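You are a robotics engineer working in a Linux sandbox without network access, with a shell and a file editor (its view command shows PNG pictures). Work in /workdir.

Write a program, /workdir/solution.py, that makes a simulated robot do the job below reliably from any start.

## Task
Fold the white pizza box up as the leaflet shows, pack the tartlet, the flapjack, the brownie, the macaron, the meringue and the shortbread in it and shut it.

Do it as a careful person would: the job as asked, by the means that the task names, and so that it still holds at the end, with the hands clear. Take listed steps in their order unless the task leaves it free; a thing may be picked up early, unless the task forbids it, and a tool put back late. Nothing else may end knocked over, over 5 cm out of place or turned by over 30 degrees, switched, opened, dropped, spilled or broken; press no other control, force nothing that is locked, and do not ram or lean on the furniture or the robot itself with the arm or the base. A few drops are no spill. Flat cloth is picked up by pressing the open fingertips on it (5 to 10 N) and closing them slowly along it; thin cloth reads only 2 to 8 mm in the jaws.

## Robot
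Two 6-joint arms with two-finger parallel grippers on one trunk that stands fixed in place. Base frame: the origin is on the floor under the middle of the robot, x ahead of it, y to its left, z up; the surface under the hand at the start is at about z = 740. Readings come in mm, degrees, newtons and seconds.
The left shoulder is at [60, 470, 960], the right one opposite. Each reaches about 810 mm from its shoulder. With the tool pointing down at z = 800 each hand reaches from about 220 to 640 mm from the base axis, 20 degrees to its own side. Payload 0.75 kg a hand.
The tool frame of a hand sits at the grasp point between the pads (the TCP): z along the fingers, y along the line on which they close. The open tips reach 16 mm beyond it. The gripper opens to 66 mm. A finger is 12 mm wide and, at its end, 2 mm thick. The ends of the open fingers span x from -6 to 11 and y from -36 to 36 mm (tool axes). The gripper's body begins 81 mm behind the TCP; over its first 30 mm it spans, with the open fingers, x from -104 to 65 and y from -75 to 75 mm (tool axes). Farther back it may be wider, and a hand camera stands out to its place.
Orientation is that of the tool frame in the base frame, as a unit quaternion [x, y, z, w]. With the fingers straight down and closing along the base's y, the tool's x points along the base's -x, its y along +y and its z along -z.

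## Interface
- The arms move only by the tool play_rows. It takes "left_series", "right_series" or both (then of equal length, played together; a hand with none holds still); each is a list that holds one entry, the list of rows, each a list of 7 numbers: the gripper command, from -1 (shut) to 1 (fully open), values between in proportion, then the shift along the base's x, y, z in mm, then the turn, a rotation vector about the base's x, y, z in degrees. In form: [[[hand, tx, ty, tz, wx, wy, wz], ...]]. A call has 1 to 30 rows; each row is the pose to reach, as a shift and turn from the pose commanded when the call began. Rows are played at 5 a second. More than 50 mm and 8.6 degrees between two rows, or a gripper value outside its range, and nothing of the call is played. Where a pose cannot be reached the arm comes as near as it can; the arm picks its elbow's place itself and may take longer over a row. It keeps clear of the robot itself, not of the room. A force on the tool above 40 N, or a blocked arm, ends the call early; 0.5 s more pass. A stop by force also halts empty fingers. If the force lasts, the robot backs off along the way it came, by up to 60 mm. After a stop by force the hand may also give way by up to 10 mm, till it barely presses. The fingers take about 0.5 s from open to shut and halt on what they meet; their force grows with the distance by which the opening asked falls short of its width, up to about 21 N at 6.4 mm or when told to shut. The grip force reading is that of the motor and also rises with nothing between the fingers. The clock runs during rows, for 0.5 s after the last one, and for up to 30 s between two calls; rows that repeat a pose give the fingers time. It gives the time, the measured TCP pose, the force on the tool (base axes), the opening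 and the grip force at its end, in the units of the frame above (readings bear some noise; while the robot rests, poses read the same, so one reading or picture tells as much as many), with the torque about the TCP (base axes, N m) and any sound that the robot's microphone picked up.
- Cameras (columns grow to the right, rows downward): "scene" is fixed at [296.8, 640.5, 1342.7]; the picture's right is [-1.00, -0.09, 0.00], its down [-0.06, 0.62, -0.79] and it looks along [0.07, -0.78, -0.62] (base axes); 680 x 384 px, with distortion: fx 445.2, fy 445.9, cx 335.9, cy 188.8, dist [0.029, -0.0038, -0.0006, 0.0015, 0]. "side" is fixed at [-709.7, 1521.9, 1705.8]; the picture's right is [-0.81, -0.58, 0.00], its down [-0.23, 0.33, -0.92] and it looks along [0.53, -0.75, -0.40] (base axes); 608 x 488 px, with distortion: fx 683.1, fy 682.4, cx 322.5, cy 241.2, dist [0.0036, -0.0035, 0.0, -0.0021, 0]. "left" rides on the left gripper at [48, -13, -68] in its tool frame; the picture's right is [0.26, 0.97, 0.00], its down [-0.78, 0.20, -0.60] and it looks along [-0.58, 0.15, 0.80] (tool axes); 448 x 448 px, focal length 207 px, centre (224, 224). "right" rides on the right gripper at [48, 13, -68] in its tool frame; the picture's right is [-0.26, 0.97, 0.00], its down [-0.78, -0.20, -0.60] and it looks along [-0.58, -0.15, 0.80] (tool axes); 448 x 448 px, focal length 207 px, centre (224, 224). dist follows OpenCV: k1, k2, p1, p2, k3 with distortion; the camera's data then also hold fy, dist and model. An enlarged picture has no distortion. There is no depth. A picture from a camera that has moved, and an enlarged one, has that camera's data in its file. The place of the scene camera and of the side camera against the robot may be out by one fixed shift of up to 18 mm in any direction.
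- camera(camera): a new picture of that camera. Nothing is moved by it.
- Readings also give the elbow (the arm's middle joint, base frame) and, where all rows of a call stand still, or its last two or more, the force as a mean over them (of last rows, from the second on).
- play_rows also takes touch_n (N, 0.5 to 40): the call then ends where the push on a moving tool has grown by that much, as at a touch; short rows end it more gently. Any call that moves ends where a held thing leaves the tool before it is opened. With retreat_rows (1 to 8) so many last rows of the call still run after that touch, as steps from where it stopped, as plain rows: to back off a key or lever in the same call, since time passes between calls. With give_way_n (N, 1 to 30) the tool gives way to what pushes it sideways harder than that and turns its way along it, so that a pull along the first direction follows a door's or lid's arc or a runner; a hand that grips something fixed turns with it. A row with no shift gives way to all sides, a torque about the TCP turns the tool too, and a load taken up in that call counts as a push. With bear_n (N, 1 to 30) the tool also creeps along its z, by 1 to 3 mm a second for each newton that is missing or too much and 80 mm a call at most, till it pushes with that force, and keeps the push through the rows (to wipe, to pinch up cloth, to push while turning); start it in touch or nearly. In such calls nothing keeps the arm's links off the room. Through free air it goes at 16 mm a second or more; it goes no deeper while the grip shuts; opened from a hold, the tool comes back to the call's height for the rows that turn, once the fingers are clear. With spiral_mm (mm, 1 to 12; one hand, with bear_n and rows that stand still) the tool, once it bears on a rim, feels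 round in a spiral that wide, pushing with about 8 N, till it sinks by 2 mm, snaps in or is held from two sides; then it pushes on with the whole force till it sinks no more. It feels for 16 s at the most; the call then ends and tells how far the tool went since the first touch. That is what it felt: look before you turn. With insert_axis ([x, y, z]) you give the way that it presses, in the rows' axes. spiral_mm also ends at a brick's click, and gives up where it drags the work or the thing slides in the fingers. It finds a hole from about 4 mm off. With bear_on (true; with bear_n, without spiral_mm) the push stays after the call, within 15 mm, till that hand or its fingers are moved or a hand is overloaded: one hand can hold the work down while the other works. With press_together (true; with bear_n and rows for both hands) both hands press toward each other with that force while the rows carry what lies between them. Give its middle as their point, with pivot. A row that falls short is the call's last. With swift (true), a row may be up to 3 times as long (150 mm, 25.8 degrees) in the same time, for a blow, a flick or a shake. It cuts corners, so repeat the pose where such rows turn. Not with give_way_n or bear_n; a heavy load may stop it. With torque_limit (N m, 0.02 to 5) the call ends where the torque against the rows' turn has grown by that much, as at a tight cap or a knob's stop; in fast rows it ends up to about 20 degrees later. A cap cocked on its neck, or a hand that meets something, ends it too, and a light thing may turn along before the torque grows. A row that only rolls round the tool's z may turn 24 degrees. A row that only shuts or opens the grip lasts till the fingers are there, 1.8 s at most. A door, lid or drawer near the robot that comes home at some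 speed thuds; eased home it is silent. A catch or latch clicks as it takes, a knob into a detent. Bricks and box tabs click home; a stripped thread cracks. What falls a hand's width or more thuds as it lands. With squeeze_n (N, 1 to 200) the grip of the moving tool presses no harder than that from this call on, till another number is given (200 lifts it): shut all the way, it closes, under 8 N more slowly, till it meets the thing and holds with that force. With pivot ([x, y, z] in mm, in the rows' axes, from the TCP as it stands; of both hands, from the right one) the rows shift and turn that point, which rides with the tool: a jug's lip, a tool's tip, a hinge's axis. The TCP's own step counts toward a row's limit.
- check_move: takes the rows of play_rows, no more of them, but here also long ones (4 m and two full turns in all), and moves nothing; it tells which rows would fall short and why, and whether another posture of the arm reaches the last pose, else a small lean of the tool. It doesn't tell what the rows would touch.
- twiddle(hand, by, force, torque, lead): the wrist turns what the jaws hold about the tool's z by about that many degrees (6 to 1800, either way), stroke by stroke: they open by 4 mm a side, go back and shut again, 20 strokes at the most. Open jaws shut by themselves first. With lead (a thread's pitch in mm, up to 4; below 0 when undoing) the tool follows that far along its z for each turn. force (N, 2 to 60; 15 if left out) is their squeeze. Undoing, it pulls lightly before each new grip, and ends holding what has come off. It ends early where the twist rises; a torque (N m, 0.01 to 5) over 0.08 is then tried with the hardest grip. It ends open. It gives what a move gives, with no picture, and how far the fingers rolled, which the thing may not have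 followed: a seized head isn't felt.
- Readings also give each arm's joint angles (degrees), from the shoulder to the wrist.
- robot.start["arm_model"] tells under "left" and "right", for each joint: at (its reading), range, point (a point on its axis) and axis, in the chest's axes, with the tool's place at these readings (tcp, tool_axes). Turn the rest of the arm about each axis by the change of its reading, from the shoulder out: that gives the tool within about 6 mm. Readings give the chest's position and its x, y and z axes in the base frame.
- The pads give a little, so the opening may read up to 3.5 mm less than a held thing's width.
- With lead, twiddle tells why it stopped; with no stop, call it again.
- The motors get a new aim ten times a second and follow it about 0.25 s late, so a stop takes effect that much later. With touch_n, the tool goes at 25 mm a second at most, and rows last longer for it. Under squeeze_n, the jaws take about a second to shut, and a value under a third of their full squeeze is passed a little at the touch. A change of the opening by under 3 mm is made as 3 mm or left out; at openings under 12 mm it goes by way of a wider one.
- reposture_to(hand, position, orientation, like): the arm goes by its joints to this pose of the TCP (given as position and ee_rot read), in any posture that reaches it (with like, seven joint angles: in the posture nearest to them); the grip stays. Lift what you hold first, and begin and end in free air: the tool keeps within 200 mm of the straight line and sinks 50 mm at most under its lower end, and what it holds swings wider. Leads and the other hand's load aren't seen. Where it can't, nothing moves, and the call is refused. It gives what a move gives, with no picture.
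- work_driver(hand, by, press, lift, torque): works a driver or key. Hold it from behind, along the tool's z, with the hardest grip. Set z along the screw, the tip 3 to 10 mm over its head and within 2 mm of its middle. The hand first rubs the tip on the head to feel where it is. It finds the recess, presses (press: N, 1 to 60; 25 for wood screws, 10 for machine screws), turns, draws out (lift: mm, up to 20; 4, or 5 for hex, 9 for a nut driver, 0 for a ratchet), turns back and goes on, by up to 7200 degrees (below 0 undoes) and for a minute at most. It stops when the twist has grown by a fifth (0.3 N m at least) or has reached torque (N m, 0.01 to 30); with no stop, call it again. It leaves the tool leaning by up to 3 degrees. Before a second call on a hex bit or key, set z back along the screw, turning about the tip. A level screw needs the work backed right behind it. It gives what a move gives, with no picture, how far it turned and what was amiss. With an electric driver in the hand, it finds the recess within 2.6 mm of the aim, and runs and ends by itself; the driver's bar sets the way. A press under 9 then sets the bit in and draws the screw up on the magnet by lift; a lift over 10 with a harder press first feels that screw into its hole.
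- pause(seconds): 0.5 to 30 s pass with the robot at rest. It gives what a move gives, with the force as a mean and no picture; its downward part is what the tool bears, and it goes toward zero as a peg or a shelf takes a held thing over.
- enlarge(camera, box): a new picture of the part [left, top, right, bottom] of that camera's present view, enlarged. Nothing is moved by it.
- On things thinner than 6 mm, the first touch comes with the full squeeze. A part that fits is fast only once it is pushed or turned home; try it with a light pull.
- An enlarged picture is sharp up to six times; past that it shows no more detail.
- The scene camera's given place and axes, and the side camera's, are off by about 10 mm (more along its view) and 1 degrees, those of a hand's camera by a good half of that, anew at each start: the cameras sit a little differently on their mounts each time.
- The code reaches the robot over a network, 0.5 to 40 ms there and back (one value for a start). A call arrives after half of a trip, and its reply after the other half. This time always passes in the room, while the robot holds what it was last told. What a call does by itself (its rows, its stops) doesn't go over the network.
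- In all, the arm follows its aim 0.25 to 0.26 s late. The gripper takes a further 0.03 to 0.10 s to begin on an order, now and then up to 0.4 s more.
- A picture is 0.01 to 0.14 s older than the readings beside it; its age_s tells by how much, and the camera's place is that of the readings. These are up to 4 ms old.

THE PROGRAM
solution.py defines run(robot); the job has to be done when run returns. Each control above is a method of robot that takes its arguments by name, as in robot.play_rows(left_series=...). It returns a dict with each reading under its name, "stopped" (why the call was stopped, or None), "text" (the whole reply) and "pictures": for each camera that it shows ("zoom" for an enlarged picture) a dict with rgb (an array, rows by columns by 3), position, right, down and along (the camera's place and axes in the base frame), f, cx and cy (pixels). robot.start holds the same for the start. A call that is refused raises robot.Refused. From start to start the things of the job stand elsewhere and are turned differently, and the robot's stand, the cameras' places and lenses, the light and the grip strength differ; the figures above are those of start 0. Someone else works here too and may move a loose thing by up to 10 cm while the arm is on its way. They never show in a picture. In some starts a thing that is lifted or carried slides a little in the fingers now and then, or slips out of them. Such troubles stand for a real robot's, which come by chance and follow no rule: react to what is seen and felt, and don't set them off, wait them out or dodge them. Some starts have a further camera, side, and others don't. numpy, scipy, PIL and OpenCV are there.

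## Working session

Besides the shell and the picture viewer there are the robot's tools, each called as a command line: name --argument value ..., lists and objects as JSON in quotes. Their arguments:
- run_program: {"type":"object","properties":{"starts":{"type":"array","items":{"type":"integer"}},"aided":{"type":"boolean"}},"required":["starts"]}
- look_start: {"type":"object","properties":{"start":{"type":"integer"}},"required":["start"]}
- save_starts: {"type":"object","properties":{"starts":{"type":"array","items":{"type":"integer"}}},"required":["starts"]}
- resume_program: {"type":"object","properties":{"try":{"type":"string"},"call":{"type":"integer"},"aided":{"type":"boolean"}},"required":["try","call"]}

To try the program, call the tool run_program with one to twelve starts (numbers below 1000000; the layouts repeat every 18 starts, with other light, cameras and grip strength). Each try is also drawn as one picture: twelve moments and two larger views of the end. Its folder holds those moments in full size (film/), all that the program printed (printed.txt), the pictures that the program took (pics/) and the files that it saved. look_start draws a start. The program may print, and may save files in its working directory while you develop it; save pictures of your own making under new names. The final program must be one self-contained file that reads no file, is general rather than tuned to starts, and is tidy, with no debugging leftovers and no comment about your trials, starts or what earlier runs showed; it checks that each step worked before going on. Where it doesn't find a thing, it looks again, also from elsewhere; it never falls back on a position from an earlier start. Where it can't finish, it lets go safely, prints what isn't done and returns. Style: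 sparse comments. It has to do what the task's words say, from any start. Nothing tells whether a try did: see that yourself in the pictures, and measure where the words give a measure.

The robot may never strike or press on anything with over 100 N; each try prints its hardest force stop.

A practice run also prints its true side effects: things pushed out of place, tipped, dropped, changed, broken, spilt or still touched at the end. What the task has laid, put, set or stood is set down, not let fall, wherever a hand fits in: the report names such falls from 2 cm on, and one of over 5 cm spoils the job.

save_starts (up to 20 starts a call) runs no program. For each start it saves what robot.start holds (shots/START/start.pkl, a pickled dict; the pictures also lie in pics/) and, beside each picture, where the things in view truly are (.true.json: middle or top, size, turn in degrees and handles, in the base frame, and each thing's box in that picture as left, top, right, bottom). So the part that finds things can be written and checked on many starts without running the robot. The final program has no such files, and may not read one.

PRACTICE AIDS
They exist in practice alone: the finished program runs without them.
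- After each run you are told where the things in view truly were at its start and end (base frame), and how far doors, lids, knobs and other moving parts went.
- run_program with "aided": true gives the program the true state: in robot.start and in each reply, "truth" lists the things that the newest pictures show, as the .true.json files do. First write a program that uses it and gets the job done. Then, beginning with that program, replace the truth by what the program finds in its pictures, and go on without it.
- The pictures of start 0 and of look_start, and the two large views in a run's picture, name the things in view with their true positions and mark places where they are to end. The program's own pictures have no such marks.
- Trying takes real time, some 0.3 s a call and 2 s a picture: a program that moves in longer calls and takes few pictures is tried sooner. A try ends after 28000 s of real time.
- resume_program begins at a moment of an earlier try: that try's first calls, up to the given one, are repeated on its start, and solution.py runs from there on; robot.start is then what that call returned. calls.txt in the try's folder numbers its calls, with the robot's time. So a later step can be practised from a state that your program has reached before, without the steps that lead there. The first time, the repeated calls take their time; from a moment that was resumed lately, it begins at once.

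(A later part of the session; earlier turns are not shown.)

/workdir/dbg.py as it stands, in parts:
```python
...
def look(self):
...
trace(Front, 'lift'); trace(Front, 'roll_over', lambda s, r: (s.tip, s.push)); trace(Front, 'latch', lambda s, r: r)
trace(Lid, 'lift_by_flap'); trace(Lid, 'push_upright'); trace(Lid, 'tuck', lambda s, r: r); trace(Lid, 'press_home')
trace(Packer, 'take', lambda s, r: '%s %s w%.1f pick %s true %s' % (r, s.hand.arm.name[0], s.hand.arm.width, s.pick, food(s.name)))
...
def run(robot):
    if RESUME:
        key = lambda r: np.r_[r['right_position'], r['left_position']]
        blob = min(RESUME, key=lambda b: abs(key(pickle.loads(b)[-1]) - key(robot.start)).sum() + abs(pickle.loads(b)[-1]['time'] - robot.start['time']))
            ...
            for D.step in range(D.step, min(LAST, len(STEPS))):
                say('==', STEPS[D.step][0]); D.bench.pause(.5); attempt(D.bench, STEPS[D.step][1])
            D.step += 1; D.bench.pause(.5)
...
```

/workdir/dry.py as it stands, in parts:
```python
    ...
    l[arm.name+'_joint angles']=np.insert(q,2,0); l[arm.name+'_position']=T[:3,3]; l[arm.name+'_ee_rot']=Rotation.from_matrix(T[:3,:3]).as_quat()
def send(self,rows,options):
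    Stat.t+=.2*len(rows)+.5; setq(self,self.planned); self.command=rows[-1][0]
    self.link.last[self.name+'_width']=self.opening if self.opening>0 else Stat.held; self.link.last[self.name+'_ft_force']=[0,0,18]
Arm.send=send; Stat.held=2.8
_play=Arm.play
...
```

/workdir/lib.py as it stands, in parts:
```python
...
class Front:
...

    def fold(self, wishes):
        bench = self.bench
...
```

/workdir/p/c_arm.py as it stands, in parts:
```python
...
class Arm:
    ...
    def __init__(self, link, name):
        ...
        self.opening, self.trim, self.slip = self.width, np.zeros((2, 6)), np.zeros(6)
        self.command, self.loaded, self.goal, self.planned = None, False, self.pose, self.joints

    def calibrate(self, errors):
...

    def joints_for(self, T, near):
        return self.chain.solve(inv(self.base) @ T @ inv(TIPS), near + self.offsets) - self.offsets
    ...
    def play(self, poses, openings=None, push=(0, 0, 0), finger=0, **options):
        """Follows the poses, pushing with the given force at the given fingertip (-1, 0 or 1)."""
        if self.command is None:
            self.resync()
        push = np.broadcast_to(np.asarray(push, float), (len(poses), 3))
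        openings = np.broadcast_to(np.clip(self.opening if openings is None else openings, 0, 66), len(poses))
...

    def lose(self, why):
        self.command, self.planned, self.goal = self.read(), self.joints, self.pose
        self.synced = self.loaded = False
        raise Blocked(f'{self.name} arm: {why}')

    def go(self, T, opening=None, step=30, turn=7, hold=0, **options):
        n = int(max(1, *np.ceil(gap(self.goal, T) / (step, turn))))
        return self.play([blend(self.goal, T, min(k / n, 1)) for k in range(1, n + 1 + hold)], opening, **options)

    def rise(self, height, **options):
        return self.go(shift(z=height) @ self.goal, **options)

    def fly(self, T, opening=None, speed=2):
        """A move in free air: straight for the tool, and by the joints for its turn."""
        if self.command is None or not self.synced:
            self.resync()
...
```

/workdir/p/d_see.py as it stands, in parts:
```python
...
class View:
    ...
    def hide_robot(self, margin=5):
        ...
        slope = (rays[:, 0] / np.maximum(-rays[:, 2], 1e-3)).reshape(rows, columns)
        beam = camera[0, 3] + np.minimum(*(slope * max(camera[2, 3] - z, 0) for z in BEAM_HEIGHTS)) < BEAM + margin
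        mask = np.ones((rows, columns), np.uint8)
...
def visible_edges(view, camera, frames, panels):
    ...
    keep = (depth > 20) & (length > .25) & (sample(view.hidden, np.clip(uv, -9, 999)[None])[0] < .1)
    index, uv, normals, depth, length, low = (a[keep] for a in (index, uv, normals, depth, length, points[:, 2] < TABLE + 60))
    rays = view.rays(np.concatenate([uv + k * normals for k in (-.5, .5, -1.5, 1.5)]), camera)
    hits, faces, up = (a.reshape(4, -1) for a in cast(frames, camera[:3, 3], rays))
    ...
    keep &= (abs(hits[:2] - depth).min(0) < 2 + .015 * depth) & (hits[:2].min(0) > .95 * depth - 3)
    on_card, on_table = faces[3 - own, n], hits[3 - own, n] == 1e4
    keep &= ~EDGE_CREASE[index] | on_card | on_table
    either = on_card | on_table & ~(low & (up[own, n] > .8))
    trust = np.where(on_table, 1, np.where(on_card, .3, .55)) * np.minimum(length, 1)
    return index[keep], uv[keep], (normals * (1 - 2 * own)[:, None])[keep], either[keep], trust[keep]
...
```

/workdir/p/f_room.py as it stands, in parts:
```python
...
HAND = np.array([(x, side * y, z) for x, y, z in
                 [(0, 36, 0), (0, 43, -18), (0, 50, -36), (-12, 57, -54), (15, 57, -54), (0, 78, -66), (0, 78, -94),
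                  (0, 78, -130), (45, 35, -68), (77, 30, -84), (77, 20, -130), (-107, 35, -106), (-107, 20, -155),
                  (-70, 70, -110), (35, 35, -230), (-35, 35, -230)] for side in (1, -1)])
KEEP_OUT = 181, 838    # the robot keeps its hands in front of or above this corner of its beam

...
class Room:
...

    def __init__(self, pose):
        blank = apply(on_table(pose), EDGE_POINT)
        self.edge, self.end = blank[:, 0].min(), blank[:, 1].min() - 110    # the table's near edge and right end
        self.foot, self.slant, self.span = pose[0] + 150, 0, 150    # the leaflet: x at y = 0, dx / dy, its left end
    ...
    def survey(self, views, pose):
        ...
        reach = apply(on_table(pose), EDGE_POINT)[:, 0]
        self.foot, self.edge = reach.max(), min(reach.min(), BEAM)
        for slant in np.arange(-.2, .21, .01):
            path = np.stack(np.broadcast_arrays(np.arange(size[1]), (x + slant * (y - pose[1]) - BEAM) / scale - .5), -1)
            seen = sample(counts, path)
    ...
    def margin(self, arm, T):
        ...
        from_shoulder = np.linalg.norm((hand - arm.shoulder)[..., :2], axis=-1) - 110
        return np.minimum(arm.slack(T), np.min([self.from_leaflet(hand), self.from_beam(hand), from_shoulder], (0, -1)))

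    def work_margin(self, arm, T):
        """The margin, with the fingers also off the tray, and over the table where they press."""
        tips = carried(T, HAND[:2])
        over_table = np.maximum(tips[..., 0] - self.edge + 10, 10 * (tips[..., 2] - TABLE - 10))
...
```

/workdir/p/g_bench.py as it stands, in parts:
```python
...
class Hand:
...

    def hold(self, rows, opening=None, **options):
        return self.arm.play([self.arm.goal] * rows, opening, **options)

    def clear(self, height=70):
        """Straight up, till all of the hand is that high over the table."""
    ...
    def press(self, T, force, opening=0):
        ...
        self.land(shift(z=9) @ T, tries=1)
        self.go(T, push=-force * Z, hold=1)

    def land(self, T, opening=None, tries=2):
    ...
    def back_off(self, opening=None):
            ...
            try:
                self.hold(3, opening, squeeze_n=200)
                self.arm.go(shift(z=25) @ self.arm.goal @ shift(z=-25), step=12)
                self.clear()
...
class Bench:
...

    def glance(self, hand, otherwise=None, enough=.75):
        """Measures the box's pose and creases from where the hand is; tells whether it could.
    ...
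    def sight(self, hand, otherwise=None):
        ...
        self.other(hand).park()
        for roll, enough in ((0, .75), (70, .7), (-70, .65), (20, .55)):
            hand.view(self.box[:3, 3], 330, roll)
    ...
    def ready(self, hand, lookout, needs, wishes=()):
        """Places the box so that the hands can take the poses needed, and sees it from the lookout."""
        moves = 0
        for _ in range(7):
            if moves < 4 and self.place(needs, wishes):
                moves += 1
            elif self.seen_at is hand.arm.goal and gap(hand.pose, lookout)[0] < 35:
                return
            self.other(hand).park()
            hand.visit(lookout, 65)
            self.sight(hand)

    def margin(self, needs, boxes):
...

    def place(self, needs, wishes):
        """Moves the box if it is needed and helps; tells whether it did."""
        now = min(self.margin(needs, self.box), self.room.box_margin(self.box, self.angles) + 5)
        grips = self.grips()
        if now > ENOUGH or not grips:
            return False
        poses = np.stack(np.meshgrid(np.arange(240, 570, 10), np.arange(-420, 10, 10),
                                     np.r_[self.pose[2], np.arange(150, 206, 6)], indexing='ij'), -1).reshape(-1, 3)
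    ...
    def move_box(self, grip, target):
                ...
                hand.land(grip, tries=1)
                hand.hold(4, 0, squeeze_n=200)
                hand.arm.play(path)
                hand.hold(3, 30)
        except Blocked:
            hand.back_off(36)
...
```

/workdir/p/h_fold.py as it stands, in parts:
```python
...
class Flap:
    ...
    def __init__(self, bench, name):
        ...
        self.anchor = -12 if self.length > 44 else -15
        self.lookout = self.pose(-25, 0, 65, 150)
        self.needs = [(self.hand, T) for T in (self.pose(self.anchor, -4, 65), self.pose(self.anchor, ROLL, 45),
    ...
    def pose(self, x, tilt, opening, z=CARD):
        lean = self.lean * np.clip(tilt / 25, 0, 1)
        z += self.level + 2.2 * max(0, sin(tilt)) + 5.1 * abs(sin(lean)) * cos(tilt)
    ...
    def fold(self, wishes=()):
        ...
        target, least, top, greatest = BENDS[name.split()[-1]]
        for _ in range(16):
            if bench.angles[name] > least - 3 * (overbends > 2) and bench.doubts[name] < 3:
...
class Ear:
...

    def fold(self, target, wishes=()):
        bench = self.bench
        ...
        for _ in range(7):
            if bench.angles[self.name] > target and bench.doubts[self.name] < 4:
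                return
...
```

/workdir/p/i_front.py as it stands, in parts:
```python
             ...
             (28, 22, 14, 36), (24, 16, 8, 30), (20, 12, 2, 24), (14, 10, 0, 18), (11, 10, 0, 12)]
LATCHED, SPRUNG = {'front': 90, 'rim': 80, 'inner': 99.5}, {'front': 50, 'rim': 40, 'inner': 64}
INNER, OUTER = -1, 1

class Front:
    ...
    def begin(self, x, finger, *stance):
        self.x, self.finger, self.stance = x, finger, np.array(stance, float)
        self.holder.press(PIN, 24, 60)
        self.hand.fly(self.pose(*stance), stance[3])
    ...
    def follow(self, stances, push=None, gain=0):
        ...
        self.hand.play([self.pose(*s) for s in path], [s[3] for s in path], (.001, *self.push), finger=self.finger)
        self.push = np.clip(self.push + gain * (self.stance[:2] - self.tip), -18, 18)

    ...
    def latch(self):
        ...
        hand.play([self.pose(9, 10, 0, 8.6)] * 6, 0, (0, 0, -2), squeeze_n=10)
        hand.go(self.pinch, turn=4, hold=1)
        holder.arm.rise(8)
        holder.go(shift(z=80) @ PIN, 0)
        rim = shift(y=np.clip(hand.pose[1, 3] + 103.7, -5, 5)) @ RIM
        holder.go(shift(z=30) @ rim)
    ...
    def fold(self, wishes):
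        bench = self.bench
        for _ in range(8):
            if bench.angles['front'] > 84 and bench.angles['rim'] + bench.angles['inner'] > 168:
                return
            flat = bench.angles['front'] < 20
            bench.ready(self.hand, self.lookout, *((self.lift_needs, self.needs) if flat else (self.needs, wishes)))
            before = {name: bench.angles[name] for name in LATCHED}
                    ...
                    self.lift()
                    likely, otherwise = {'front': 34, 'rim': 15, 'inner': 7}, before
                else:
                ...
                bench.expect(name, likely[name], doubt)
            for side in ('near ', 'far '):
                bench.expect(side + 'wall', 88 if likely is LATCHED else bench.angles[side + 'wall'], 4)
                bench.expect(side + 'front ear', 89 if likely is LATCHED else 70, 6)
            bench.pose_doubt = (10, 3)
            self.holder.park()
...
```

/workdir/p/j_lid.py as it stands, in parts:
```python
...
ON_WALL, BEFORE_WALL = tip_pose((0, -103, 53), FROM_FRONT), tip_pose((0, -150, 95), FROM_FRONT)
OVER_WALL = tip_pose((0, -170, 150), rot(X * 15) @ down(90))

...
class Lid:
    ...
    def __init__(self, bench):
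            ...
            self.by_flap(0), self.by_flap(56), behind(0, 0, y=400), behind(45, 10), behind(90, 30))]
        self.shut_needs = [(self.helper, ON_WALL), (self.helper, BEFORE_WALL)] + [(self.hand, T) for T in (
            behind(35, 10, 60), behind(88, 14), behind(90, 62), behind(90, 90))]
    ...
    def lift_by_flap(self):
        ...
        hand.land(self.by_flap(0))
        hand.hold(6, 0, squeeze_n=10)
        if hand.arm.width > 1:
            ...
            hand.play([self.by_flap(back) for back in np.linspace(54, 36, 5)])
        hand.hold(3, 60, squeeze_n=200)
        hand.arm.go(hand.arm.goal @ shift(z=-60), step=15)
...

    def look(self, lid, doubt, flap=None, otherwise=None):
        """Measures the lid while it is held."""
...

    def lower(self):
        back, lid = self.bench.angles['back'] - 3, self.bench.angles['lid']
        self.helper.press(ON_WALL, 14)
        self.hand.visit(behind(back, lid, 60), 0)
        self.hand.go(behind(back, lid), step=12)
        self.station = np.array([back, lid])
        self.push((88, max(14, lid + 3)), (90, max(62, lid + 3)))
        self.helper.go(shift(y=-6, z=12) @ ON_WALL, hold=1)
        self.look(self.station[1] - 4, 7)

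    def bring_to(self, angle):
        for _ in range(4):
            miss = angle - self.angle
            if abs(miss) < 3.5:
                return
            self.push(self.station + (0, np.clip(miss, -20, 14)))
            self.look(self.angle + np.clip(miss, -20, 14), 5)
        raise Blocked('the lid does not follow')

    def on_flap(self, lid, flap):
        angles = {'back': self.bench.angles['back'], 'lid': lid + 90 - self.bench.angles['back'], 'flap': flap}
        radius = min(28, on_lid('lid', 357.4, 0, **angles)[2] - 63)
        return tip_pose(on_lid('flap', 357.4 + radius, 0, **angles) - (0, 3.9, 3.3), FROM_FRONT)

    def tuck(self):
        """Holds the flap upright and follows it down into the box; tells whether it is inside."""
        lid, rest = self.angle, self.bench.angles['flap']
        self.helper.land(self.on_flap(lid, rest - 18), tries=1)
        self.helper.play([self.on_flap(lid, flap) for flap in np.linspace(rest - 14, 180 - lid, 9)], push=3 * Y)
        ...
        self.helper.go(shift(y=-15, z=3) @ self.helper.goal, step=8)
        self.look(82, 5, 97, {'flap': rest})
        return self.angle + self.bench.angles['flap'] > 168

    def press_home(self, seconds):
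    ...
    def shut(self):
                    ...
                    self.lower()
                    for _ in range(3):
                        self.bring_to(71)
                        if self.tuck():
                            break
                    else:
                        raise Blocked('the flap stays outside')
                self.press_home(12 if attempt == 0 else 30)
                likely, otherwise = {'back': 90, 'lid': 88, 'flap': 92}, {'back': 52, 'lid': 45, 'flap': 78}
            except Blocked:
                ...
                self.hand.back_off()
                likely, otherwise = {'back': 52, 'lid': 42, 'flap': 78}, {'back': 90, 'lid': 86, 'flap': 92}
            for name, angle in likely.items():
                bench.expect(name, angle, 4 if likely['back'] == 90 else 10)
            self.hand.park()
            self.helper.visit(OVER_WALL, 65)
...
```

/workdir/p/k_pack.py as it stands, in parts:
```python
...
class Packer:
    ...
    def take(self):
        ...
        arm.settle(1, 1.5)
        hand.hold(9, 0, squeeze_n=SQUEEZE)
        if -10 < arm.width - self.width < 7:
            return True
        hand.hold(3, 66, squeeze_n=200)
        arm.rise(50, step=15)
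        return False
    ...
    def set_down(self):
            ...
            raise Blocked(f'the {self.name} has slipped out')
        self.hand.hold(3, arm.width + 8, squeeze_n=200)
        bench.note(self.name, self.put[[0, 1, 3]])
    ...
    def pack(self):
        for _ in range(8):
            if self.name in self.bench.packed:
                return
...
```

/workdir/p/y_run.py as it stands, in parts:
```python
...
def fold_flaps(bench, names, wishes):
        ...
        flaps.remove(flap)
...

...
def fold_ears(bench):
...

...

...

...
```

```bash
cd /workdir && for a in "0 402 461" "1 400 426" "4 408 428" "17 441 467" "8 432 465"; do set -- $a; echo "-- $1"; python3 cl.py 088_start$1 $2 $3 l | awk '$5>12&&$5<15.5&&$4>-179&&$4<-171{printf "%s z%s F%s,%s -> ",$4,$5,$9,$10; getline; print $4,$5,$9}'; done
```

```text
-- 0
-178.3 z15.4 F-13,6 -> -137.4 54.0 -0
-178.1 z15.3 F-13,9 -> -138.6 55.2 3
-175.9 z15.3 F-11,6 -> -150.9 55.0 -4
-177.5 z14.9 F-6,6 -> -163.0 14.8 -5
-- 1
-177.9 z14.7 F-14,8 -> -145.2 50.3 -0
-177.4 z14.7 F-15,9 -> -159.3 47.3 -4
-178.8 z14.4 F-9,9 -> -168.4 14.8 -7
-- 4
-173.6 z15.0 F-5,5 -> -162.6 19.4 -4
-- 17
-177.0 z15.3 F-8,6 -> -176.5 15.5 -11
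-178.6 z15.4 F-7,8 -> -177.8 15.6 -11
-173.3 z15.3 F-4,3 -> -166.3 15.7 -5
-- 8
-176.5 z13.2 F-13,7 -> -142.8 52.3 -0
-177.1 z13.0 F-11,6 -> -168.8 47.1 -11
-176.8 z13.0 F-13,8 -> -141.1 54.0 1
-177.2 z12.8 F-11,6 -> -170.0 46.2 -8
```

```bash
cd /workdir && python3 - <<'E'
def sub(f,*pairs):
    s=open(f).read()
    for a,b in zip(pairs[::2],pairs[1::2]):
        assert s.count(a)==1,(f,a,s.count(a)); s=s.replace(a,b)
    open(f,'w').write(s)
open('ed.py','w').write('''def sub(f,*pairs):
    f='/workdir/'+f; s=open(f).read()
    for a,b in zip(pairs[::2],pairs[1::2]):
        assert s.count(a)==1,(f,a,s.count(a)); s=s.replace(a,b)
    open(f,'w').write(s)
''')
sub('p/c_arm.py',
'''    def lose(self, why):
        self.command, self.planned, self.goal = self.read(), self.joints, self.pose
        self.synced = self.loaded = False
        raise Blocked(f'{self.name} arm: {why}')
''','''    def lose(self, why):
        for arm in self.link.arms if self.link.last['stopped'] else [self]:
            arm.command, arm.planned, arm.goal = arm.read(), arm.joints, arm.pose
            arm.synced = arm.loaded = False
        raise Blocked(f'{self.name} arm: {why}')

    def grip(self, opening, rows, squeeze=200):
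        """Moves the fingers alone."""
        self.opening = float(np.clip(opening, 0, 66))
        self.send([(self.command, self.opening)] * rows, {'squeeze_n': squeeze})
''',
'''        self.command, self.loaded, self.goal, self.planned = None, False, self.pose, self.joints
''','''        self.command, self.goal, self.planned = self.read(), self.pose, self.joints
        self.synced = self.loaded = False
''',
'''        if self.command is None:
            self.resync()
        push =''','''        push =''',
'''        if self.command is None or not self.synced:''','''        if not self.synced:''',
'''    def joints_for(self, T, near):''','''    def misread(self, T):
        """How far from its true place the robot takes the hand to be, near that pose."""
        return (self.chain.pose(self.posture(T)) @ TIPS - T)[:3, 3]

    def joints_for(self, T, near):''')
sub('p/f_room.py',
'''[(0, 36, 0), (0, 43, -18), (0, 50, -36), (-12, 57, -54),''','''[(-8, 36, 0), (8, 36, 0), (-11, 46, -27), (11, 46, -27), (-12, 57, -54),''',
'''KEEP_OUT = 181, 838 ''','''KEEP_OUT = 184, 842 ''',
'''    def __init__(self, pose):
        blank = apply(on_table(pose), EDGE_POINT)
''','''    def __init__(self, pose):
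        blank, self.misread = apply(on_table(pose), EDGE_POINT), {'left': 0, 'right': 0}
''',
'''        return np.minimum(arm.slack(T), np.min([self.from_leaflet(hand), self.from_beam(hand), from_shoulder], (0, -1)))
''','''        from_beam = self.from_beam(hand + self.misread[arm.name])
        return np.minimum(arm.slack(T), np.min([self.from_leaflet(hand), from_beam, from_shoulder], (0, -1)))
''',
'''carried(T, HAND[:2])''','''carried(T, HAND[:4])''',
'''        self.foot, self.edge = reach.max(), min(reach.min(), BEAM)
''','''        self.foot, self.edge = reach.max(), min(reach.min(), BEAM)
        self.misread = {view.arm.name: np.minimum(view.arm.misread(frame(down(), (250, -150, 780))), 4) for view in views}
''')
sub('p/d_see.py',
'''< BEAM + margin''','''< BEAM + 12 + margin''',
'''    index, uv, normals, depth, length, low = (a[keep] for a in (index, uv, normals, depth, length, points[:, 2] < TABLE + 60))
''','''    over_table = (points[:, 2] < TABLE + 60) & (points[:, 0] > BEAM + 70)
    index, uv, normals, depth, length, over_table = (a[keep] for a in (index, uv, normals, depth, length, over_table))
''',
'''    on_card, on_table = faces[3 - own, n], hits[3 - own, n] == 1e4
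    keep &= ~EDGE_CREASE[index] | on_card | on_table
    either = on_card | on_table & ~(low & (up[own, n] > .8))
    trust = np.where(on_table, 1,''','''    on_card, outline = faces[3 - own, n], hits[3 - own, n] == 1e4
    keep &= ~EDGE_CREASE[index] | on_card | outline
    either = on_card | outline & ~(over_table & (up[own, n] > .8))
    trust = np.where(outline, 1,''')
sub('p/g_bench.py',
'''    def hold(self, rows, opening=None, **options):
        return self.arm.play([self.arm.goal] * rows, opening, **options)

''','',
'''        self.go(T, push=-force * Z, hold=1)
''','''        self.go(T, push=-.6 * force * Z, hold=1)
        self.go(T, push=-np.clip(1.6 * force - self.arm.force[2], .6 * force, 1.2 * force) * Z, hold=1)
''',
'''                self.hold(3, opening, squeeze_n=200)
''','''                self.arm.grip(self.arm.opening if opening is None else opening, 3)
''',
'''    def glance(self, hand, otherwise=None, enough=.75):''','''    def settle(self, angles):
        """For creases that the box's own shape now fixes."""
        self.angles.update(angles)
        self.doubts = {name: doubt for name, doubt in self.doubts.items() if name not in angles}

    def glance(self, hand, otherwise=None, enough=.66):''',
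'''((0, .75), (70, .7), (-70, .65), (20, .55))''','''((0, .66), (70, .62), (-70, .58), (20, .52))''',
'''        moves = 0
        for _ in range(7):
            if moves < 4 and self.place(needs, wishes):
                moves += 1
            elif self.seen_at is hand.arm.goal and gap(hand.pose, lookout)[0] < 35:
                return
            self.other(hand).park()
            hand.visit(lookout, 65)
            self.sight(hand)
''','''        seen, useless = self.seen_at is hand.arm.goal and gap(hand.pose, lookout)[0] < 35, []
        for _ in range(5):
            before, grip = self.pose, self.place(needs, wishes, useless)
            if grip is None and seen:
                return
            self.other(hand).park()
            hand.visit(lookout, 65)
            self.sight(hand)
            seen = True
            if grip is not None and np.linalg.norm(self.pose - before) < 6:
                useless.append(grip)
''',
'''    def place(self, needs, wishes):
        """Moves the box if it is needed and helps; tells whether it did."""''','''    def place(self, needs, wishes, useless):
        """Moves the box if it is needed and helps; then gives the grip that it used."""''',
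'''        grips = self.grips()
        if now > ENOUGH or not grips:
            return False
''','''        grips = [T for T in self.grips() if all(gap(T, other)[0] > 1 for other in useless)]
        if now > ENOUGH or not grips:
            return None
''',
'''                return True
        return False
''','''                return grips[held[:, k].argmax()]
        return None
''',
'''                hand.hold(4, 0, squeeze_n=200)
                hand.arm.play(path)
                hand.hold(3, 30)
''','''                hand.arm.grip(0, 4)
                hand.arm.play(path)
                hand.arm.grip(30, 3)
''')
sub('p/h_fold.py',
'''        self.lookout = self.pose(-25, 0, 65, 150)''','''        self.lookout = self.pose(-75 + 13 * self.flip, 0, 65, 150)''',
'''        lean = self.lean * np.clip(tilt / 25, 0, 1)''','''        lean = self.lean * np.clip(tilt / 20 - 1, 0, 1)''',
'''    def fold(self, target, wishes=()):''','''    def fold(self, wishes):''',
'''bench.angles[self.name] > target and bench.doubts[self.name] < 4''','''bench.angles[self.name] > 81 and bench.doubts[self.name] < 4''',
'''        for _ in range(7):
            if bench.angles[self.name]''','''        for _ in range(8):
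            if bench.angles[self.name]''',
'''        for _ in range(16):''','''        for _ in range(20):''')
sub('p/j_lid.py',
'''        hand.hold(6, 0, squeeze_n=10)''','''        hand.arm.grip(0, 6, 10)''',
'''        hand.hold(3, 60, squeeze_n=200)''','''        hand.arm.grip(60, 3)''')
sub('p/k_pack.py',
'''hand.hold(9, 0, squeeze_n=SQUEEZE)''','''arm.grip(0, 9, SQUEEZE)''',
'''hand.hold(3, 66, squeeze_n=200)''','''arm.grip(66, 3)''',
'''self.hand.hold(3, arm.width + 8, squeeze_n=200)''','''arm.grip(arm.width + 8, 3)''')
sub('p/y_run.py',
'''.fold(60, needs_of''','''.fold(needs_of''',
'''    Front(bench).fold(needs_of(Ear(bench, name) for name in EARS[2:]))''','''    Front(bench).fold()''',
'''    for name in EARS[2:]:
        Ear(bench, name).fold(80, needs_of(Ear(bench, name) for name in EARS[2:]))
''','')
E
grep -n "flip" p/h_fold.py | head -5; python3 - <<'E'
from dry import *
b=setup(0)
for n in GRIPS:
    f=Flap(b,n); print(n,apply(inv(f.frame),(f.lookout@b.right.arm.mount)[:3,3]), [round(b.right.arm.slack(b.box@f.pose(-15,t,45))) for t in (0,15,25,32,38,48)])
E
```

```text
25:        along, self.flip, self.lean, self.roll = GRIPS[name]
32:        self.lookout = self.pose(-75 + 13 * self.flip, 0, 65, 150)
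39:        R = rot(-Y * (tilt + self.skew)) @ rot(X * lean) @ down(-90 * self.flip)
40:        return self.frame @ tip_pose((x, 0, z), R, -self.flip * opening / 2)
46:        return apply(inv(self.frame), self.hand.tip(side * self.flip))
near wall [-17.6  45.3 233.7] [100, 177, 145, 123, 104, 75]
far wall [-67.4 -45.3 233.7] [38, 91, 62, 30, 17, 42]
near wing [-17.6  45.3 233.7] [76, 160, 186, 161, 141, 109]
far wing [-67.4 -45.3 233.7] [69, 93, 25, -12, 3, 52]
flap [-67.4 -45.3 233.7] [140, 123, 129, 140, 154, 175]
```

```bash
cd /workdir && python3 - <<'E'
from ed import sub
sub('p/h_fold.py','-75 + 13 * self.flip','-85 - 13 * self.flip','np.clip(tilt / 20 - 1, 0, 1)','np.clip((tilt - 13) / 15, 0, 1)')
sub('p/i_front.py',
'''LATCHED, SPRUNG = {'front': 90, 'rim': 80, 'inner': 99.5}, {'front': 50, 'rim': 40, 'inner': 64}
''','''LIFTED, SPRUNG = {'front': 35, 'rim': 5, 'inner': 8}, {'front': 52, 'rim': 38, 'inner': 64}
LATCHED = {'front': 90, 'rim': 79, 'inner': 100.5}
SQUARED = {'near wall': 88.7, 'far wall': 88.7, 'near front ear': 89.6, 'far front ear': 89.6}
''',
'''self.holder.press(PIN, 24, 60)''','''self.holder.press(PIN, 25, 60)''',
'''(self.stance[:2] - self.tip), -18, 18)''','''(self.stance[:2] - self.tip), -12, 12)''',
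'''        hand.go(self.pinch, turn=4, hold=1)
        holder.arm.rise(8)
        holder.go(shift(z=80) @ PIN, 0)
''','''        if hand.arm.width > 11.5:
            raise Blocked('the inner wall is not down')
        hand.go(self.pinch, turn=4, hold=1)
        holder.arm.rise(8)
        holder.go(shift(z=80) @ PIN, 0)
''',
'''    def fold(self, wishes):
        bench = self.bench
        for _ in range(8):
            if bench.angles['front'] > 84 and bench.angles['rim'] + bench.angles['inner'] > 168:
                return
''','''    def fold(self):
        bench = self.bench
        for _ in range(10):
            if bench.angles['front'] > 82 and bench.angles['rim'] + bench.angles['inner'] > 160:
                return bench.settle({**LATCHED, **SQUARED})
''',
'''if flat else (self.needs, wishes)))''','''if flat else (self.needs,)))''',
'''{'front': 34, 'rim': 15, 'inner': 7}, before''','''LIFTED, before''',
'''            for side in ('near ', 'far '):
                bench.expect(side + 'wall', 88 if likely is LATCHED else bench.angles[side + 'wall'], 4)
                bench.expect(side + 'front ear', 89 if likely is LATCHED else 70, 6)
''','''            for name, angle in SQUARED.items():
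                bench.expect(name, angle if likely is LATCHED else angle - 4, 3)
''')
s=open('p/j_lid.py').read()
a=s.index('    def look(self, lid'); b=s.index('    def on_flap(self')
s=s[:a]+'''    def lower(self):
        back, lid = self.bench.angles['back'] - 3, self.bench.angles['lid']
        self.helper.press(ON_WALL, 14)
        self.hand.visit(behind(back, lid, 60), 0)
        self.hand.go(behind(back, lid), step=12)
        self.station = np.array([back, lid])
        self.push((88, max(14, lid + 3)), (90, max(62, lid + 3)))
        self.helper.go(shift(y=-6, z=12) @ ON_WALL, hold=1)
        self.helper.go(BEFORE_WALL)
        self.helper.go(BEFORE_LID, 65)
        self.bench.expect('lid', self.station[1] - 2.5, 5)

    def bring_to(self, angle):
        for _ in range(4):
            self.push(self.station + (0, np.clip(angle - self.bench.angles['lid'], -14, 14)))
            self.bench.expect('back', 90, 1)
            self.bench.expect('lid', angle, 5)
            self.bench.glance(self.helper, enough=.55)
            if abs(angle - self.angle) < 3:
                return
        raise Blocked('the lid does not follow')

'''+s[b:]
open('p/j_lid.py','w').write(s)
sub('p/j_lid.py',
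'''OVER_WALL =''','''BEFORE_LID = tip_pose((0, -175, 165), FROM_FRONT)
OVER_WALL =''',
'''[(self.helper, ON_WALL), (self.helper, BEFORE_WALL)] + [''','''[(self.helper, T) for T in (ON_WALL, BEFORE_WALL, BEFORE_LID)] + [''',
'''down into the box; tells whether it is inside."""
        lid, rest = self.angle, self.bench.angles['flap']
''','''down into the box."""
        lid, rest = self.angle, self.bench.angles['flap']
        self.helper.go(BEFORE_WALL, 0)
''',
'''        self.look(82, 5, 97, {'flap': rest})
        return self.angle + self.bench.angles['flap'] > 168
''','''        self.helper.go(BEFORE_WALL)
''',
'''        bench = self.bench
        for attempt in range(4):
''','''        bench = self.bench
        home = {'back': 90, 'lid': 89, 'flap': 91}
        sprung = {'back': 50, 'lid': 42, 'flap': bench.angles['flap']}
        for attempt in range(5):
''',
'''                    for _ in range(3):
                        self.bring_to(71)
                        if self.tuck():
                            break
                    else:
                        raise Blocked('the flap stays outside')
''','''                    self.bring_to(71)
                    self.tuck()
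''',
'''{'back': 90, 'lid': 88, 'flap': 92}, {'back': 52, 'lid': 45, 'flap': 78}''','''home, sprung''',
'''{'back': 52, 'lid': 42, 'flap': 78}, {'back': 90, 'lid': 86, 'flap': 92}''','''sprung, home''',
'''                bench.expect(name, angle, 4 if likely['back'] == 90 else 10)
''','''                bench.expect(name, angle, 3 if name == 'flap' else 7)
''')
s=open('dbg.py').read()
s=s.replace("    if RESUME:\n","    if RESUME and robot.start['time'] > 0:\n")
s=s.replace("trace(Lid, 'tuck', lambda s, r: r);","trace(Lid, 'lower'); trace(Lid, 'tuck', lambda s, r: s.helper.pose[:3, 3]);")
s=s.replace("say('==', STEPS[D.step][0]);","say('==', STEPS[D.step][0], time.strftime('%H:%M', time.gmtime()));")
open('dbg.py','w').write(s)
s=open('dry.py').read()
s=s.replace("Arm.send=send;","Arm.send=send; Arm.resync=lambda s:setattr(s,'synced',True);")
s=s.replace("def send(self,rows,options):","def send(self,rows,options):\n    if self.opening==0 and Stat.tag=='fold_front': Stat.held=2.8")
open('dry.py','w').write(s)
E
export OMP_NUM_THREADS=1; (python3 dry.py 0 2 4 5 7 8 pair > v/d1.txt 2>&1 &) ; python3 dry.py 10 13 14 16 17 1 pair > v/d2.txt 2>&1; sleep 8; cat v/d1.txt v/d2.txt | cut -c1-200
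```

```text
0 [ 452.1 -228.   185.4] foot 656 edge 270
    fold_front move [ 452. -228.  185.] -> [ 350. -140.  162.] [-103.    0.   30.]
    flap move [ 350. -140.  162.] -> [ 350. -140.  198.] [-103.    0.   30.]
    pack move [ 350. -140.  198.] -> [330. -40. 192.] [-103.    0.   30.]
    shut move [330. -40. 192.] -> [340. -50. 180.] [-103.    0.   30.]
    sim 995 s, cpu 13 s {('move', 'r'): [-22, 4, 68], ('pack', 'r'): [-36, 10, 51], ('pack', 'l'): [-1, 0, 31], ('shut', 'r'): [-22, 4, 137]}
    near {'fold_front': (25, 'r', [-76, -98, 52]), 'raise_lid': (59, 'r', [0, 38, 179]), 'shut': (47, 'l', [0, -97, 60])}
2 [ 505.  -362.6  153.4] foot 704 edge 318
    far front ear move [ 505. -363.  153.] -> [ 490. -360.  168.] [103.   0.  30.]
    fold_front move [ 490. -360.  168.] -> [ 370. -220.  186.] [-103.    0.   30.]
    fold_front move [ 370. -220.  186.] -> [ 370. -130.  150.] [103.   0.  30.]
    far wing move [ 370. -130.  150.] -> [ 490. -200.  180.] [103.   0.  30.]
    raise_lid move [ 490. -200.  180.] -> [ 370. -160.  186.] [-103.   55.   30.]
    pack move [ 370. -160.  186.] -> [360. -70. 204.] [103.   0.  30.]
    pack TIGHT [29, 6, 29] box 3
    shut move [360. -70. 204.] -> [ 380. -230.  204.] [103.   0.  30.]
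    sim 1033 s, cpu 19 s {}
    near {'shut': (47, 'l', [0, -97, 60]), 'fold_front': (25, 'r', [-76, -98, 52]), 'raise_lid': (59, 'r', [0, 38, 179])}
4 [ 428.4 -202.1  190.6] foot 588 edge 210
    near wall move [ 428. -202.  191.] -> [ 390.  -200.   190.6] [  0.  -10.    2.8]
    near wall TIGHT [3, 71, 107, 112] box 3
    fold_front move [ 390. -200.  191.] -> [ 300. -230.  174.] [-103.    0.   30.]
    fold_front move [ 300. -230.  174.] -> [ 380. -140.  174.] [-103.    0.   30.]
    near wing move [ 380. -140.  174.] -> [ 380. -140.  192.] [103.  55.  30.]
    pack move [ 380. -140.  192.] -> [ 310. -100.  180.] [-103.    0.   30.]
    sim 1000 s, cpu 18 s {('move', 'r'): [-3, 0, 67], ('near wall', 'r'): [-11, 0, 73], ('far wall', 'r'): [-1, 0, 71]}
    near {'shut': (47, 'l', [0, -97, 60]), 'fold_front': (25, 'r', [-76, -98, 52]), 'raise_lid': (59, 'r', [0, 38, 179])}
5 [ 307.6 -118.3  186.4] foot 528 edge 150
    near wall move [ 308. -118.  186.] -> [ 390. -150.  180.] [-103.    0.   30.]
    near wall TIGHT [0, 70, 85, 113] box 1
    near front ear move [ 390. -150.  180.] -> [ 370. -150.  174.] [103. -55.  30.]
    far front ear move [ 370. -150.  174.] -> [ 350. -150.  180.] [-103.    0.   30.]
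    fold_front move [ 350. -150.  180.] -> [340. -70. 156.] [-103.    0.   30.]
    far wing move [340. -70. 156.] -> [350. -70. 174.] [-103.    0.   30.]
    near wing move [350. -70. 174.] -> [380. -70. 186.] [-103.    0.   30.]
    sim 1024 s, cpu 28 s {('shut', 'l'): [-13, 17, 175], ('move', 'r'): [-11, 0, 53], ('near wall', 'r'): [-15, 0, 61], ('pack', 'l'): [-42, 28, 175]}
    near {'shut': (47, 'l', [0, -97, 60]), 'fold_front': (25, 'r', [-76, -98, 52]), 'raise_lid': (59, 'r', [0, 38, 179])}
7 [ 376.3 -208.9  199.7] foot 594 edge 216
    near wall TIGHT [-2, 62, 96, 102] box -22
    far wall move [ 376. -209.  200.] -> [ 380. -220.  180.] [103.   0.  30.]
    fold_front move [ 380. -220.  180.] -> [ 370. -130.  168.] [103. -55.  30.]
    near wing move [ 370. -130.  168.] -> [ 370. -130.  192.] [-103.    0.   30.]
    pack move [ 370. -130.  192.] -> [310. -90. 174.] [-103.    0.   30.]
    sim 992 s, cpu 20 s {('near wall', 'r'): [-15, 0, 78], ('move', 'r'): [-2, 0, 63]}
    near {'shut': (47, 'l', [0, -97, 60]), 'fold_front': (25, 'r', [-76, -98, 52]), 'raise_lid': (59, 'r', [0, 38, 179])}
8 [ 348.2 -148.   179.1] foot 600 edge 212
    near wall move [ 348. -148.  179.] -> [ 420.  -220.   179.1] [-103.    0.   30.]
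    fold_front move [ 420. -220.  179.] -> [ 370. -130.  168.] [103. -55.  30.]
    near wing move [ 370. -130.  168.] -> [ 370. -130.  192.] [-103.    0.   30.]
    pack move [ 370. -130.  192.] -> [330. -10. 174.] [-103.    0.   30.]
    sim 992 s, cpu 15 s {('move', 'r'): [-2, 0, 61], ('pack', 'r'): [-36, 10, 34], ('pack', 'l'): [-2, 0, 84]}
    near {'shut': (47, 'l', [0, -97, 60]), 'fold_front': (25, 'r', [-76, -98, 52]), 'raise_lid': (59, 'r', [0, 38, 179])}
10 [ 266.9 -232.8  172.8] foot 492 edge 110
    near wall move [ 267. -233.  173.] -> [ 380. -280.  174.] [-103.   55.   30.]
    near wall TIGHT [-9, 60, 64, 102] box -8
    near front ear move [ 380. -280.  174.] -> [ 350. -310.  174.] [  0.  -10.    2.8]
    far front ear move [ 350. -310.  174.] -> [ 310. -310.  174.] [  0.  -10.    2.8]
    near back ear move [ 310. -310.  174.] -> [ 370. -310.  174.] [  0.  -10.    2.8]
    fold_front move [ 370. -310.  174.] -> [ 270. -260.  174.] [-35.  -10.    2.8]
    fold_front move [ 270. -260.  174.] -> [ 330. -170.  156.] [-103.    0.   30.]
    fold_front TIGHT [4, 6, 15, 4] box 5
    far wing move [ 330. -170.  156.] -> [ 340. -210.  168.] [-103.   55.   30.]
    flap move [ 340. -210.  168.] -> [ 330. -240.  186.] [-103.    0.   30.]
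    near wing move [ 330. -240.  186.] -> [ 320. -170.  192.] [-103.    0.   30.]
    near wing TIGHT [-4, 64, 66, 98] box 1
    pack move [ 320. -170.  192.] -> [290. -70. 204.] [-103.    0.   30.]
    shut move [290. -70. 204.] -> [ 340. -270.  192.] [-103.  -55.   30.]
    sim 1057 s, cpu 39 s {('move', 'r'): [-31, 3, 67], ('near wall', 'r'): [-23, 0, 72], ('fold_front', 'l'): [-2, 0, 66], ('far wing', 'r'): [-9, 0, 83], ('near wing', 'r'): [-15, 0, 102], ('pack', '
    near {'fold_front': (25, 'r', [-76, -98, 52]), 'raise_lid': (59, 'r', [0, 38, 179]), 'shut': (47, 'l', [0, -97, 60])}
13 [ 360.7 -262.1  168. ] foot 564 edge 174
    near wall move [ 361. -262.  168.] -> [ 410. -260.  174.] [-103.   55.   30.]
    far front ear move [ 410. -260.  174.] -> [ 390. -260.  180.] [103.   0.  30.]
    fold_front move [ 390. -260.  180.] -> [ 300. -230.  174.] [-103.    0.   30.]
    fold_front move [ 300. -230.  174.] -> [ 350. -140.  162.] [-103.    0.   30.]
    flap move [ 350. -140.  162.] -> [ 370. -140.  192.] [-103.    0.   30.]
    pack move [ 370. -140.  192.] -> [310. -90. 180.] [-103.    0.   30.]
    sim 1007 s, cpu 18 s {}
    near {'shut': (47, 'l', [0, -97, 60]), 'fold_front': (25, 'r', [-76, -98, 52]), 'raise_lid': (59, 'r', [0, 38, 179])}
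14 [ 383.9 -169.3  183.6] foot 554 edge 165
    near wall move [ 384. -169.  184.] -> [ 390.  -170.   183.6] [  0.  -10.    2.8]
    near wall TIGHT [0, 70, 95, 112] box 6
    far wall move [ 390. -170.  184.] -> [ 340.  -190.   183.6] [  0.  -10.    2.8]
    near front ear move [ 340. -190.  184.] -> [ 370. -200.  180.] [-103.    0.   30.]
    fold_front move [ 370. -200.  180.] -> [ 370. -130.  168.] [103. -55.  30.]
    near wing move [ 370. -130.  168.] -> [ 390. -110.  186.] [103.   0.  30.]
    pack move [ 390. -110.  186.] -> [310. -80. 180.] [-103.    0.   30.]
    sim 1004 s, cpu 22 s {('move', 'r'): [-17, 2, 57], ('near wall', 'r'): [-14, 0, 66]}
    near {'shut': (47, 'l', [0, -97, 60]), 'fold_front': (25, 'r', [-76, -98, 52]), 'raise_lid': (59, 'r', [0, 38, 179])}
16 [ 379.8 -226.2  182.2] foot 546 edge 174
    near wall move [ 380. -226.  182.] -> [ 390.  -230.   182.2] [  0.  -10.    2.8]
    near wall TIGHT [0, 70, 106, 113] box 3
    far wall move [ 390. -230.  182.] -> [ 330.  -230.   182.2] [  0.  -10.    2.8]
    near front ear move [ 330. -230.  182.] -> [ 370. -240.  180.] [-103.    0.   30.]
    fold_front move [ 370. -240.  180.] -> [ 300. -230.  174.] [-103.    0.   30.]
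    fold_front move [ 300. -230.  174.] -> [ 350. -150.  162.] [-103.    0.   30.]
    flap move [ 350. -150.  162.] -> [ 410. -140.  180.] [103. -55.  30.]
    pack move [ 410. -140.  180.] -> [ 300. -110.  180.] [  0.  -10.    2.8]
    shut move [ 300. -110.  180.] -> [ 320. -130.  174.] [-103.    0.   30.]
    sim 1028 s, cpu 24 s {('near wall', 'r'): [-14, 0, 71]}
    near {'shut': (47, 'l', [0, -97, 60]), 'fold_front': (25, 'r', [-76, -98, 52]), 'raise_lid': (59, 'r', [0, 38, 179])}
17 [ 414.  -131.5  169.6] foot 609.1182107870869 edge 198.65567258955053
    far front ear move [ 414. -132.  170.] -> [ 400.  -210.   169.6] [103.   0.  30.]
    fold_front move [ 400. -210.  170.] -> [ 370. -130.  168.] [103. -55.  30.]
    near wing move [ 370. -130.  168.] -> [ 370. -130.  192.] [-103.    0.   30.]
    pack move [ 370. -130.  192.] -> [330. -10. 174.] [-103.    0.   30.]
    sim 990 s, cpu 15 s {('move', 'r'): [-2, 0, 60], ('pack', 'r'): [-36, 10, 34]}
    near {'shut': (47, 'l', [0, -97, 60]), 'fold_front': (25, 'r', [-76, -98, 52]), 'raise_lid': (59, 'r', [0, 38, 179])}
1 [ 383.3 -205.7  177.9] foot 561.4249151193483 edge 210.11104052324742
    far wall move [ 383. -206.  178.] -> [ 350.  -210.   177.9] [  0.  -10.    2.8]
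    near wall move [ 350. -210.  178.] -> [ 410.  -210.   177.9] [  0.  -10.    2.8]
    far front ear move [ 410. -210.  178.] -> [ 380.  -210.   177.9] [-103.    0.   30.]
    fold_front move [ 380. -210.  178.] -> [ 370. -130.  162.] [103. -55.  30.]
    flap move [ 370. -130.  162.] -> [ 420. -130.  180.] [103.   0.  30.]
    pack move [ 420. -130.  180.] -> [310. -80. 180.] [  0.  -10.    2.8]
    sim 1015 s, cpu 18 s {}
    near {'shut': (47, 'l', [0, -97, 60]), 'fold_front': (25, 'r', [-76, -98, 52]), 'raise_lid': (59, 'r', [0, 38, 179])}
```

```bash
cd /workdir && cat > t21.py <<'E'
from dry import *
import traceback
_p=Arm.play
def play(self,poses,*a,**k):
    r=_p(self,poses,*a,**k); m=Stat.bench.room.margin(self,np.array(poses)); e=gap(self.pose,poses[-1])[0]
    if m.min()<-8 or e>3: print(Stat.tag,self.name,'m',m.round()[[0,m.argmin(),-1]],'e %.0f'%e,poses[-1][:3,3].round(),self.joints.round(),[f.name for f in traceback.extract_stack()[-6:-1]])
    return r
Arm.play=play
for n in map(int,sys.argv[1:]):
    b=setup(n); b.left.park()
    for name,step in STEPS[1:]:
        Stat.tag=step.__name__; step(b)
E
python3 t21.py 5 0 | cut -c1-220 | awk '!s[$0]++' | head -40
```

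```text
    near wall move [ 308. -118.  186.] -> [ 390. -150.  180.] [-103.    0.   30.]
move right m [ 62. -11. -11.] e 0 [ 493. -150.  770.] [ 37.  50.  65.  -0.  66. -53.] ['ready', 'ready', 'place', 'move', 'move_box']
    near wall TIGHT [0, 70, 85, 113] box 1
near wall right m [  6. -15.  -2.] e 0 [ 260. -150.  743.] [ 58.  28. 114.  -0.  38. -32.] ['fold', 'bite', 'let_go', 'play', 'play']
    near front ear move [ 390. -150.  180.] -> [ 370. -150.  174.] [103. -55.  30.]
    far front ear move [ 370. -150.  174.] -> [ 350. -150.  180.] [-103.    0.   30.]
    fold_front move [ 350. -150.  180.] -> [340. -70. 156.] [-103.    0.   30.]
    far wing move [340. -70. 156.] -> [350. -70. 174.] [-103.    0.   30.]
    near wing move [350. -70. 174.] -> [380. -70. 186.] [-103.    0.   30.]
pack left m [ 58. -11. -11.] e 0 [403. 194. 845.] [ 43.  11. 129. -86.   9.  97.] ['take', 'take', 'visit', 'fly', 'fly']
pack left m [-9. -9. 14.] e 0 [403. 194. 775.] [  43.   23.  130. -144.   16.  156.] ['pack', 'pack', 'take', 'take', 'go']
pack left m [ 20. -42.  48.] e 0 [ 365. -127.  763.] [  58.   56.   63. -144.  -29.  127.] ['<module>', 'pack', 'pack', 'set_down', 'carry']
pack left m [15. 15. 71.] e 4 [513. 231. 842.] [  30.   38.   73.  175.  -69. -175.] ['take', 'take', 'visit', 'fly', 'fly']
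pack left m [74. 74. 76.] e 4 [513. 231. 772.] [  30.   44.   76.  175.  -60. -175.] ['pack', 'pack', 'take', 'take', 'go']
pack left m [76. 76. 76.] e 4 [513. 231. 772.] [  30.   44.   76.  175.  -60. -175.] ['pack', 'pack', 'take', 'take', 'settle']
pack left m [76. 76. 76.] e 4 [513. 231. 747.] [  30.   47.   76.  175.  -57. -175.] ['pack', 'pack', 'take', 'take', 'go']
pack left m [76. 76. 76.] e 4 [513. 231. 747.] [  30.   47.   76.  175.  -57. -175.] ['pack', 'pack', 'take', 'take', 'settle']
pack left m [76. 76. 76.] e 4 [513. 231. 761.] [  30.   45.   76.  175.  -59. -175.] ['pack', 'pack', 'set_down', 'carry', 'go']
pack left m [76. 31. 31.] e 21 [329. -18. 808.] [  65.   48.   60.  175.  -70. -175.] ['<module>', 'pack', 'pack', 'set_down', 'carry']
pack left m [32. 32. 34.] e 21 [329. -18. 759.] [  65.   53.   61.  175.  -64. -175.] ['<module>', 'pack', 'pack', 'set_down', 'go']
pack left m [34. 34. 34.] e 21 [329. -18. 759.] [  65.   53.   61.  175.  -64. -175.] ['<module>', 'pack', 'pack', 'set_down', 'settle']
pack left m [34. 34. 35.] e 21 [329. -18. 745.] [  65.   54.   61.  175.  -63. -175.] ['<module>', 'pack', 'pack', 'set_down', 'go']
pack left m [35. 34. 34.] e 21 [329. -18. 771.] [  65.   52.   61.  175.  -65. -175.] ['<module>', 'pack', 'pack', 'set_down', 'go']
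pack left m [33. 31. 31.] e 21 [329. -18. 810.] [  65.   48.   60.  175.  -70. -175.] ['pack', 'set_down', 'clear', 'rise', 'go']
pack left m [48.  8. 32.] e 28 [328. -71. 782.] [  68.   49.   66.  175.  -47. -175.] ['<module>', 'pack', 'pack', 'set_down', 'carry']
pack left m [32. 32. 33.] e 28 [328. -71. 760.] [  68.   51.   66.  175.  -45. -175.] ['<module>', 'pack', 'pack', 'set_down', 'go']
pack left m [33. 33. 33.] e 28 [328. -71. 760.] [  68.   51.   66.  175.  -45. -175.] ['<module>', 'pack', 'pack', 'set_down', 'settle']
pack left m [33. 33. 33.] e 28 [328. -71. 746.] [  67.   53.   66.  175.  -44. -175.] ['<module>', 'pack', 'pack', 'set_down', 'go']
pack left m [33. 33. 35.] e 28 [329. -67. 772.] [  67.   49.   68.  175.  -45. -175.] ['<module>', 'pack', 'pack', 'set_down', 'go']
pack left m [34. 32. 32.] e 28 [329. -67. 812.] [  67.   45.   67.  175.  -50. -175.] ['pack', 'set_down', 'clear', 'rise', 'go']
pack left m [40. 10. 24.] e 3 [556. 117. 845.] [  34.   38.   78. -175.  -34.  175.] ['take', 'take', 'visit', 'fly', 'fly']
pack left m [24. 16. 16.] e 3 [556. 117. 775.] [  34.   45.   80. -175.  -25.  175.] ['pack', 'pack', 'take', 'take', 'go']
pack left m [16. 16. 16.] e 3 [556. 117. 775.] [  34.   45.   80. -175.  -25.  175.] ['pack', 'pack', 'take', 'take', 'settle']
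pack left m [14.  8.  8.] e 3 [556. 117. 750.] [  34.   48.   79. -175.  -23.  175.] ['pack', 'pack', 'take', 'take', 'go']
pack left m [8. 8. 8.] e 3 [556. 117. 750.] [  34.   48.   79. -175.  -23.  175.] ['pack', 'pack', 'take', 'take', 'settle']
pack left m [10. 10. 12.] e 3 [556. 117. 764.] [  34.   46.   80. -175.  -24.  175.] ['pack', 'pack', 'set_down', 'carry', 'go']
shut left m [ 55.  39. 112.] e 17 [362.  99. 890.] [  59.   15.  107.  156.  -36. -175.] ['ready', 'ready', 'visit', 'fly', 'fly']
shut left m [ 58. -13.  18.] e 0 [369.  32. 821.] [  49.   28.  107. -113.  -16.   80.] ['shut', 'lower', 'press', 'fly', 'fly']
shut left m [-11. -11. 112.] e 17 [362.  99. 890.] [  59.   15.  107.  156.  -36. -175.] ['shut', 'shut', 'visit', 'fly', 'fly']
    fold_front move [ 452. -228.  185.] -> [ 350. -140.  162.] [-103.    0.   30.]
```

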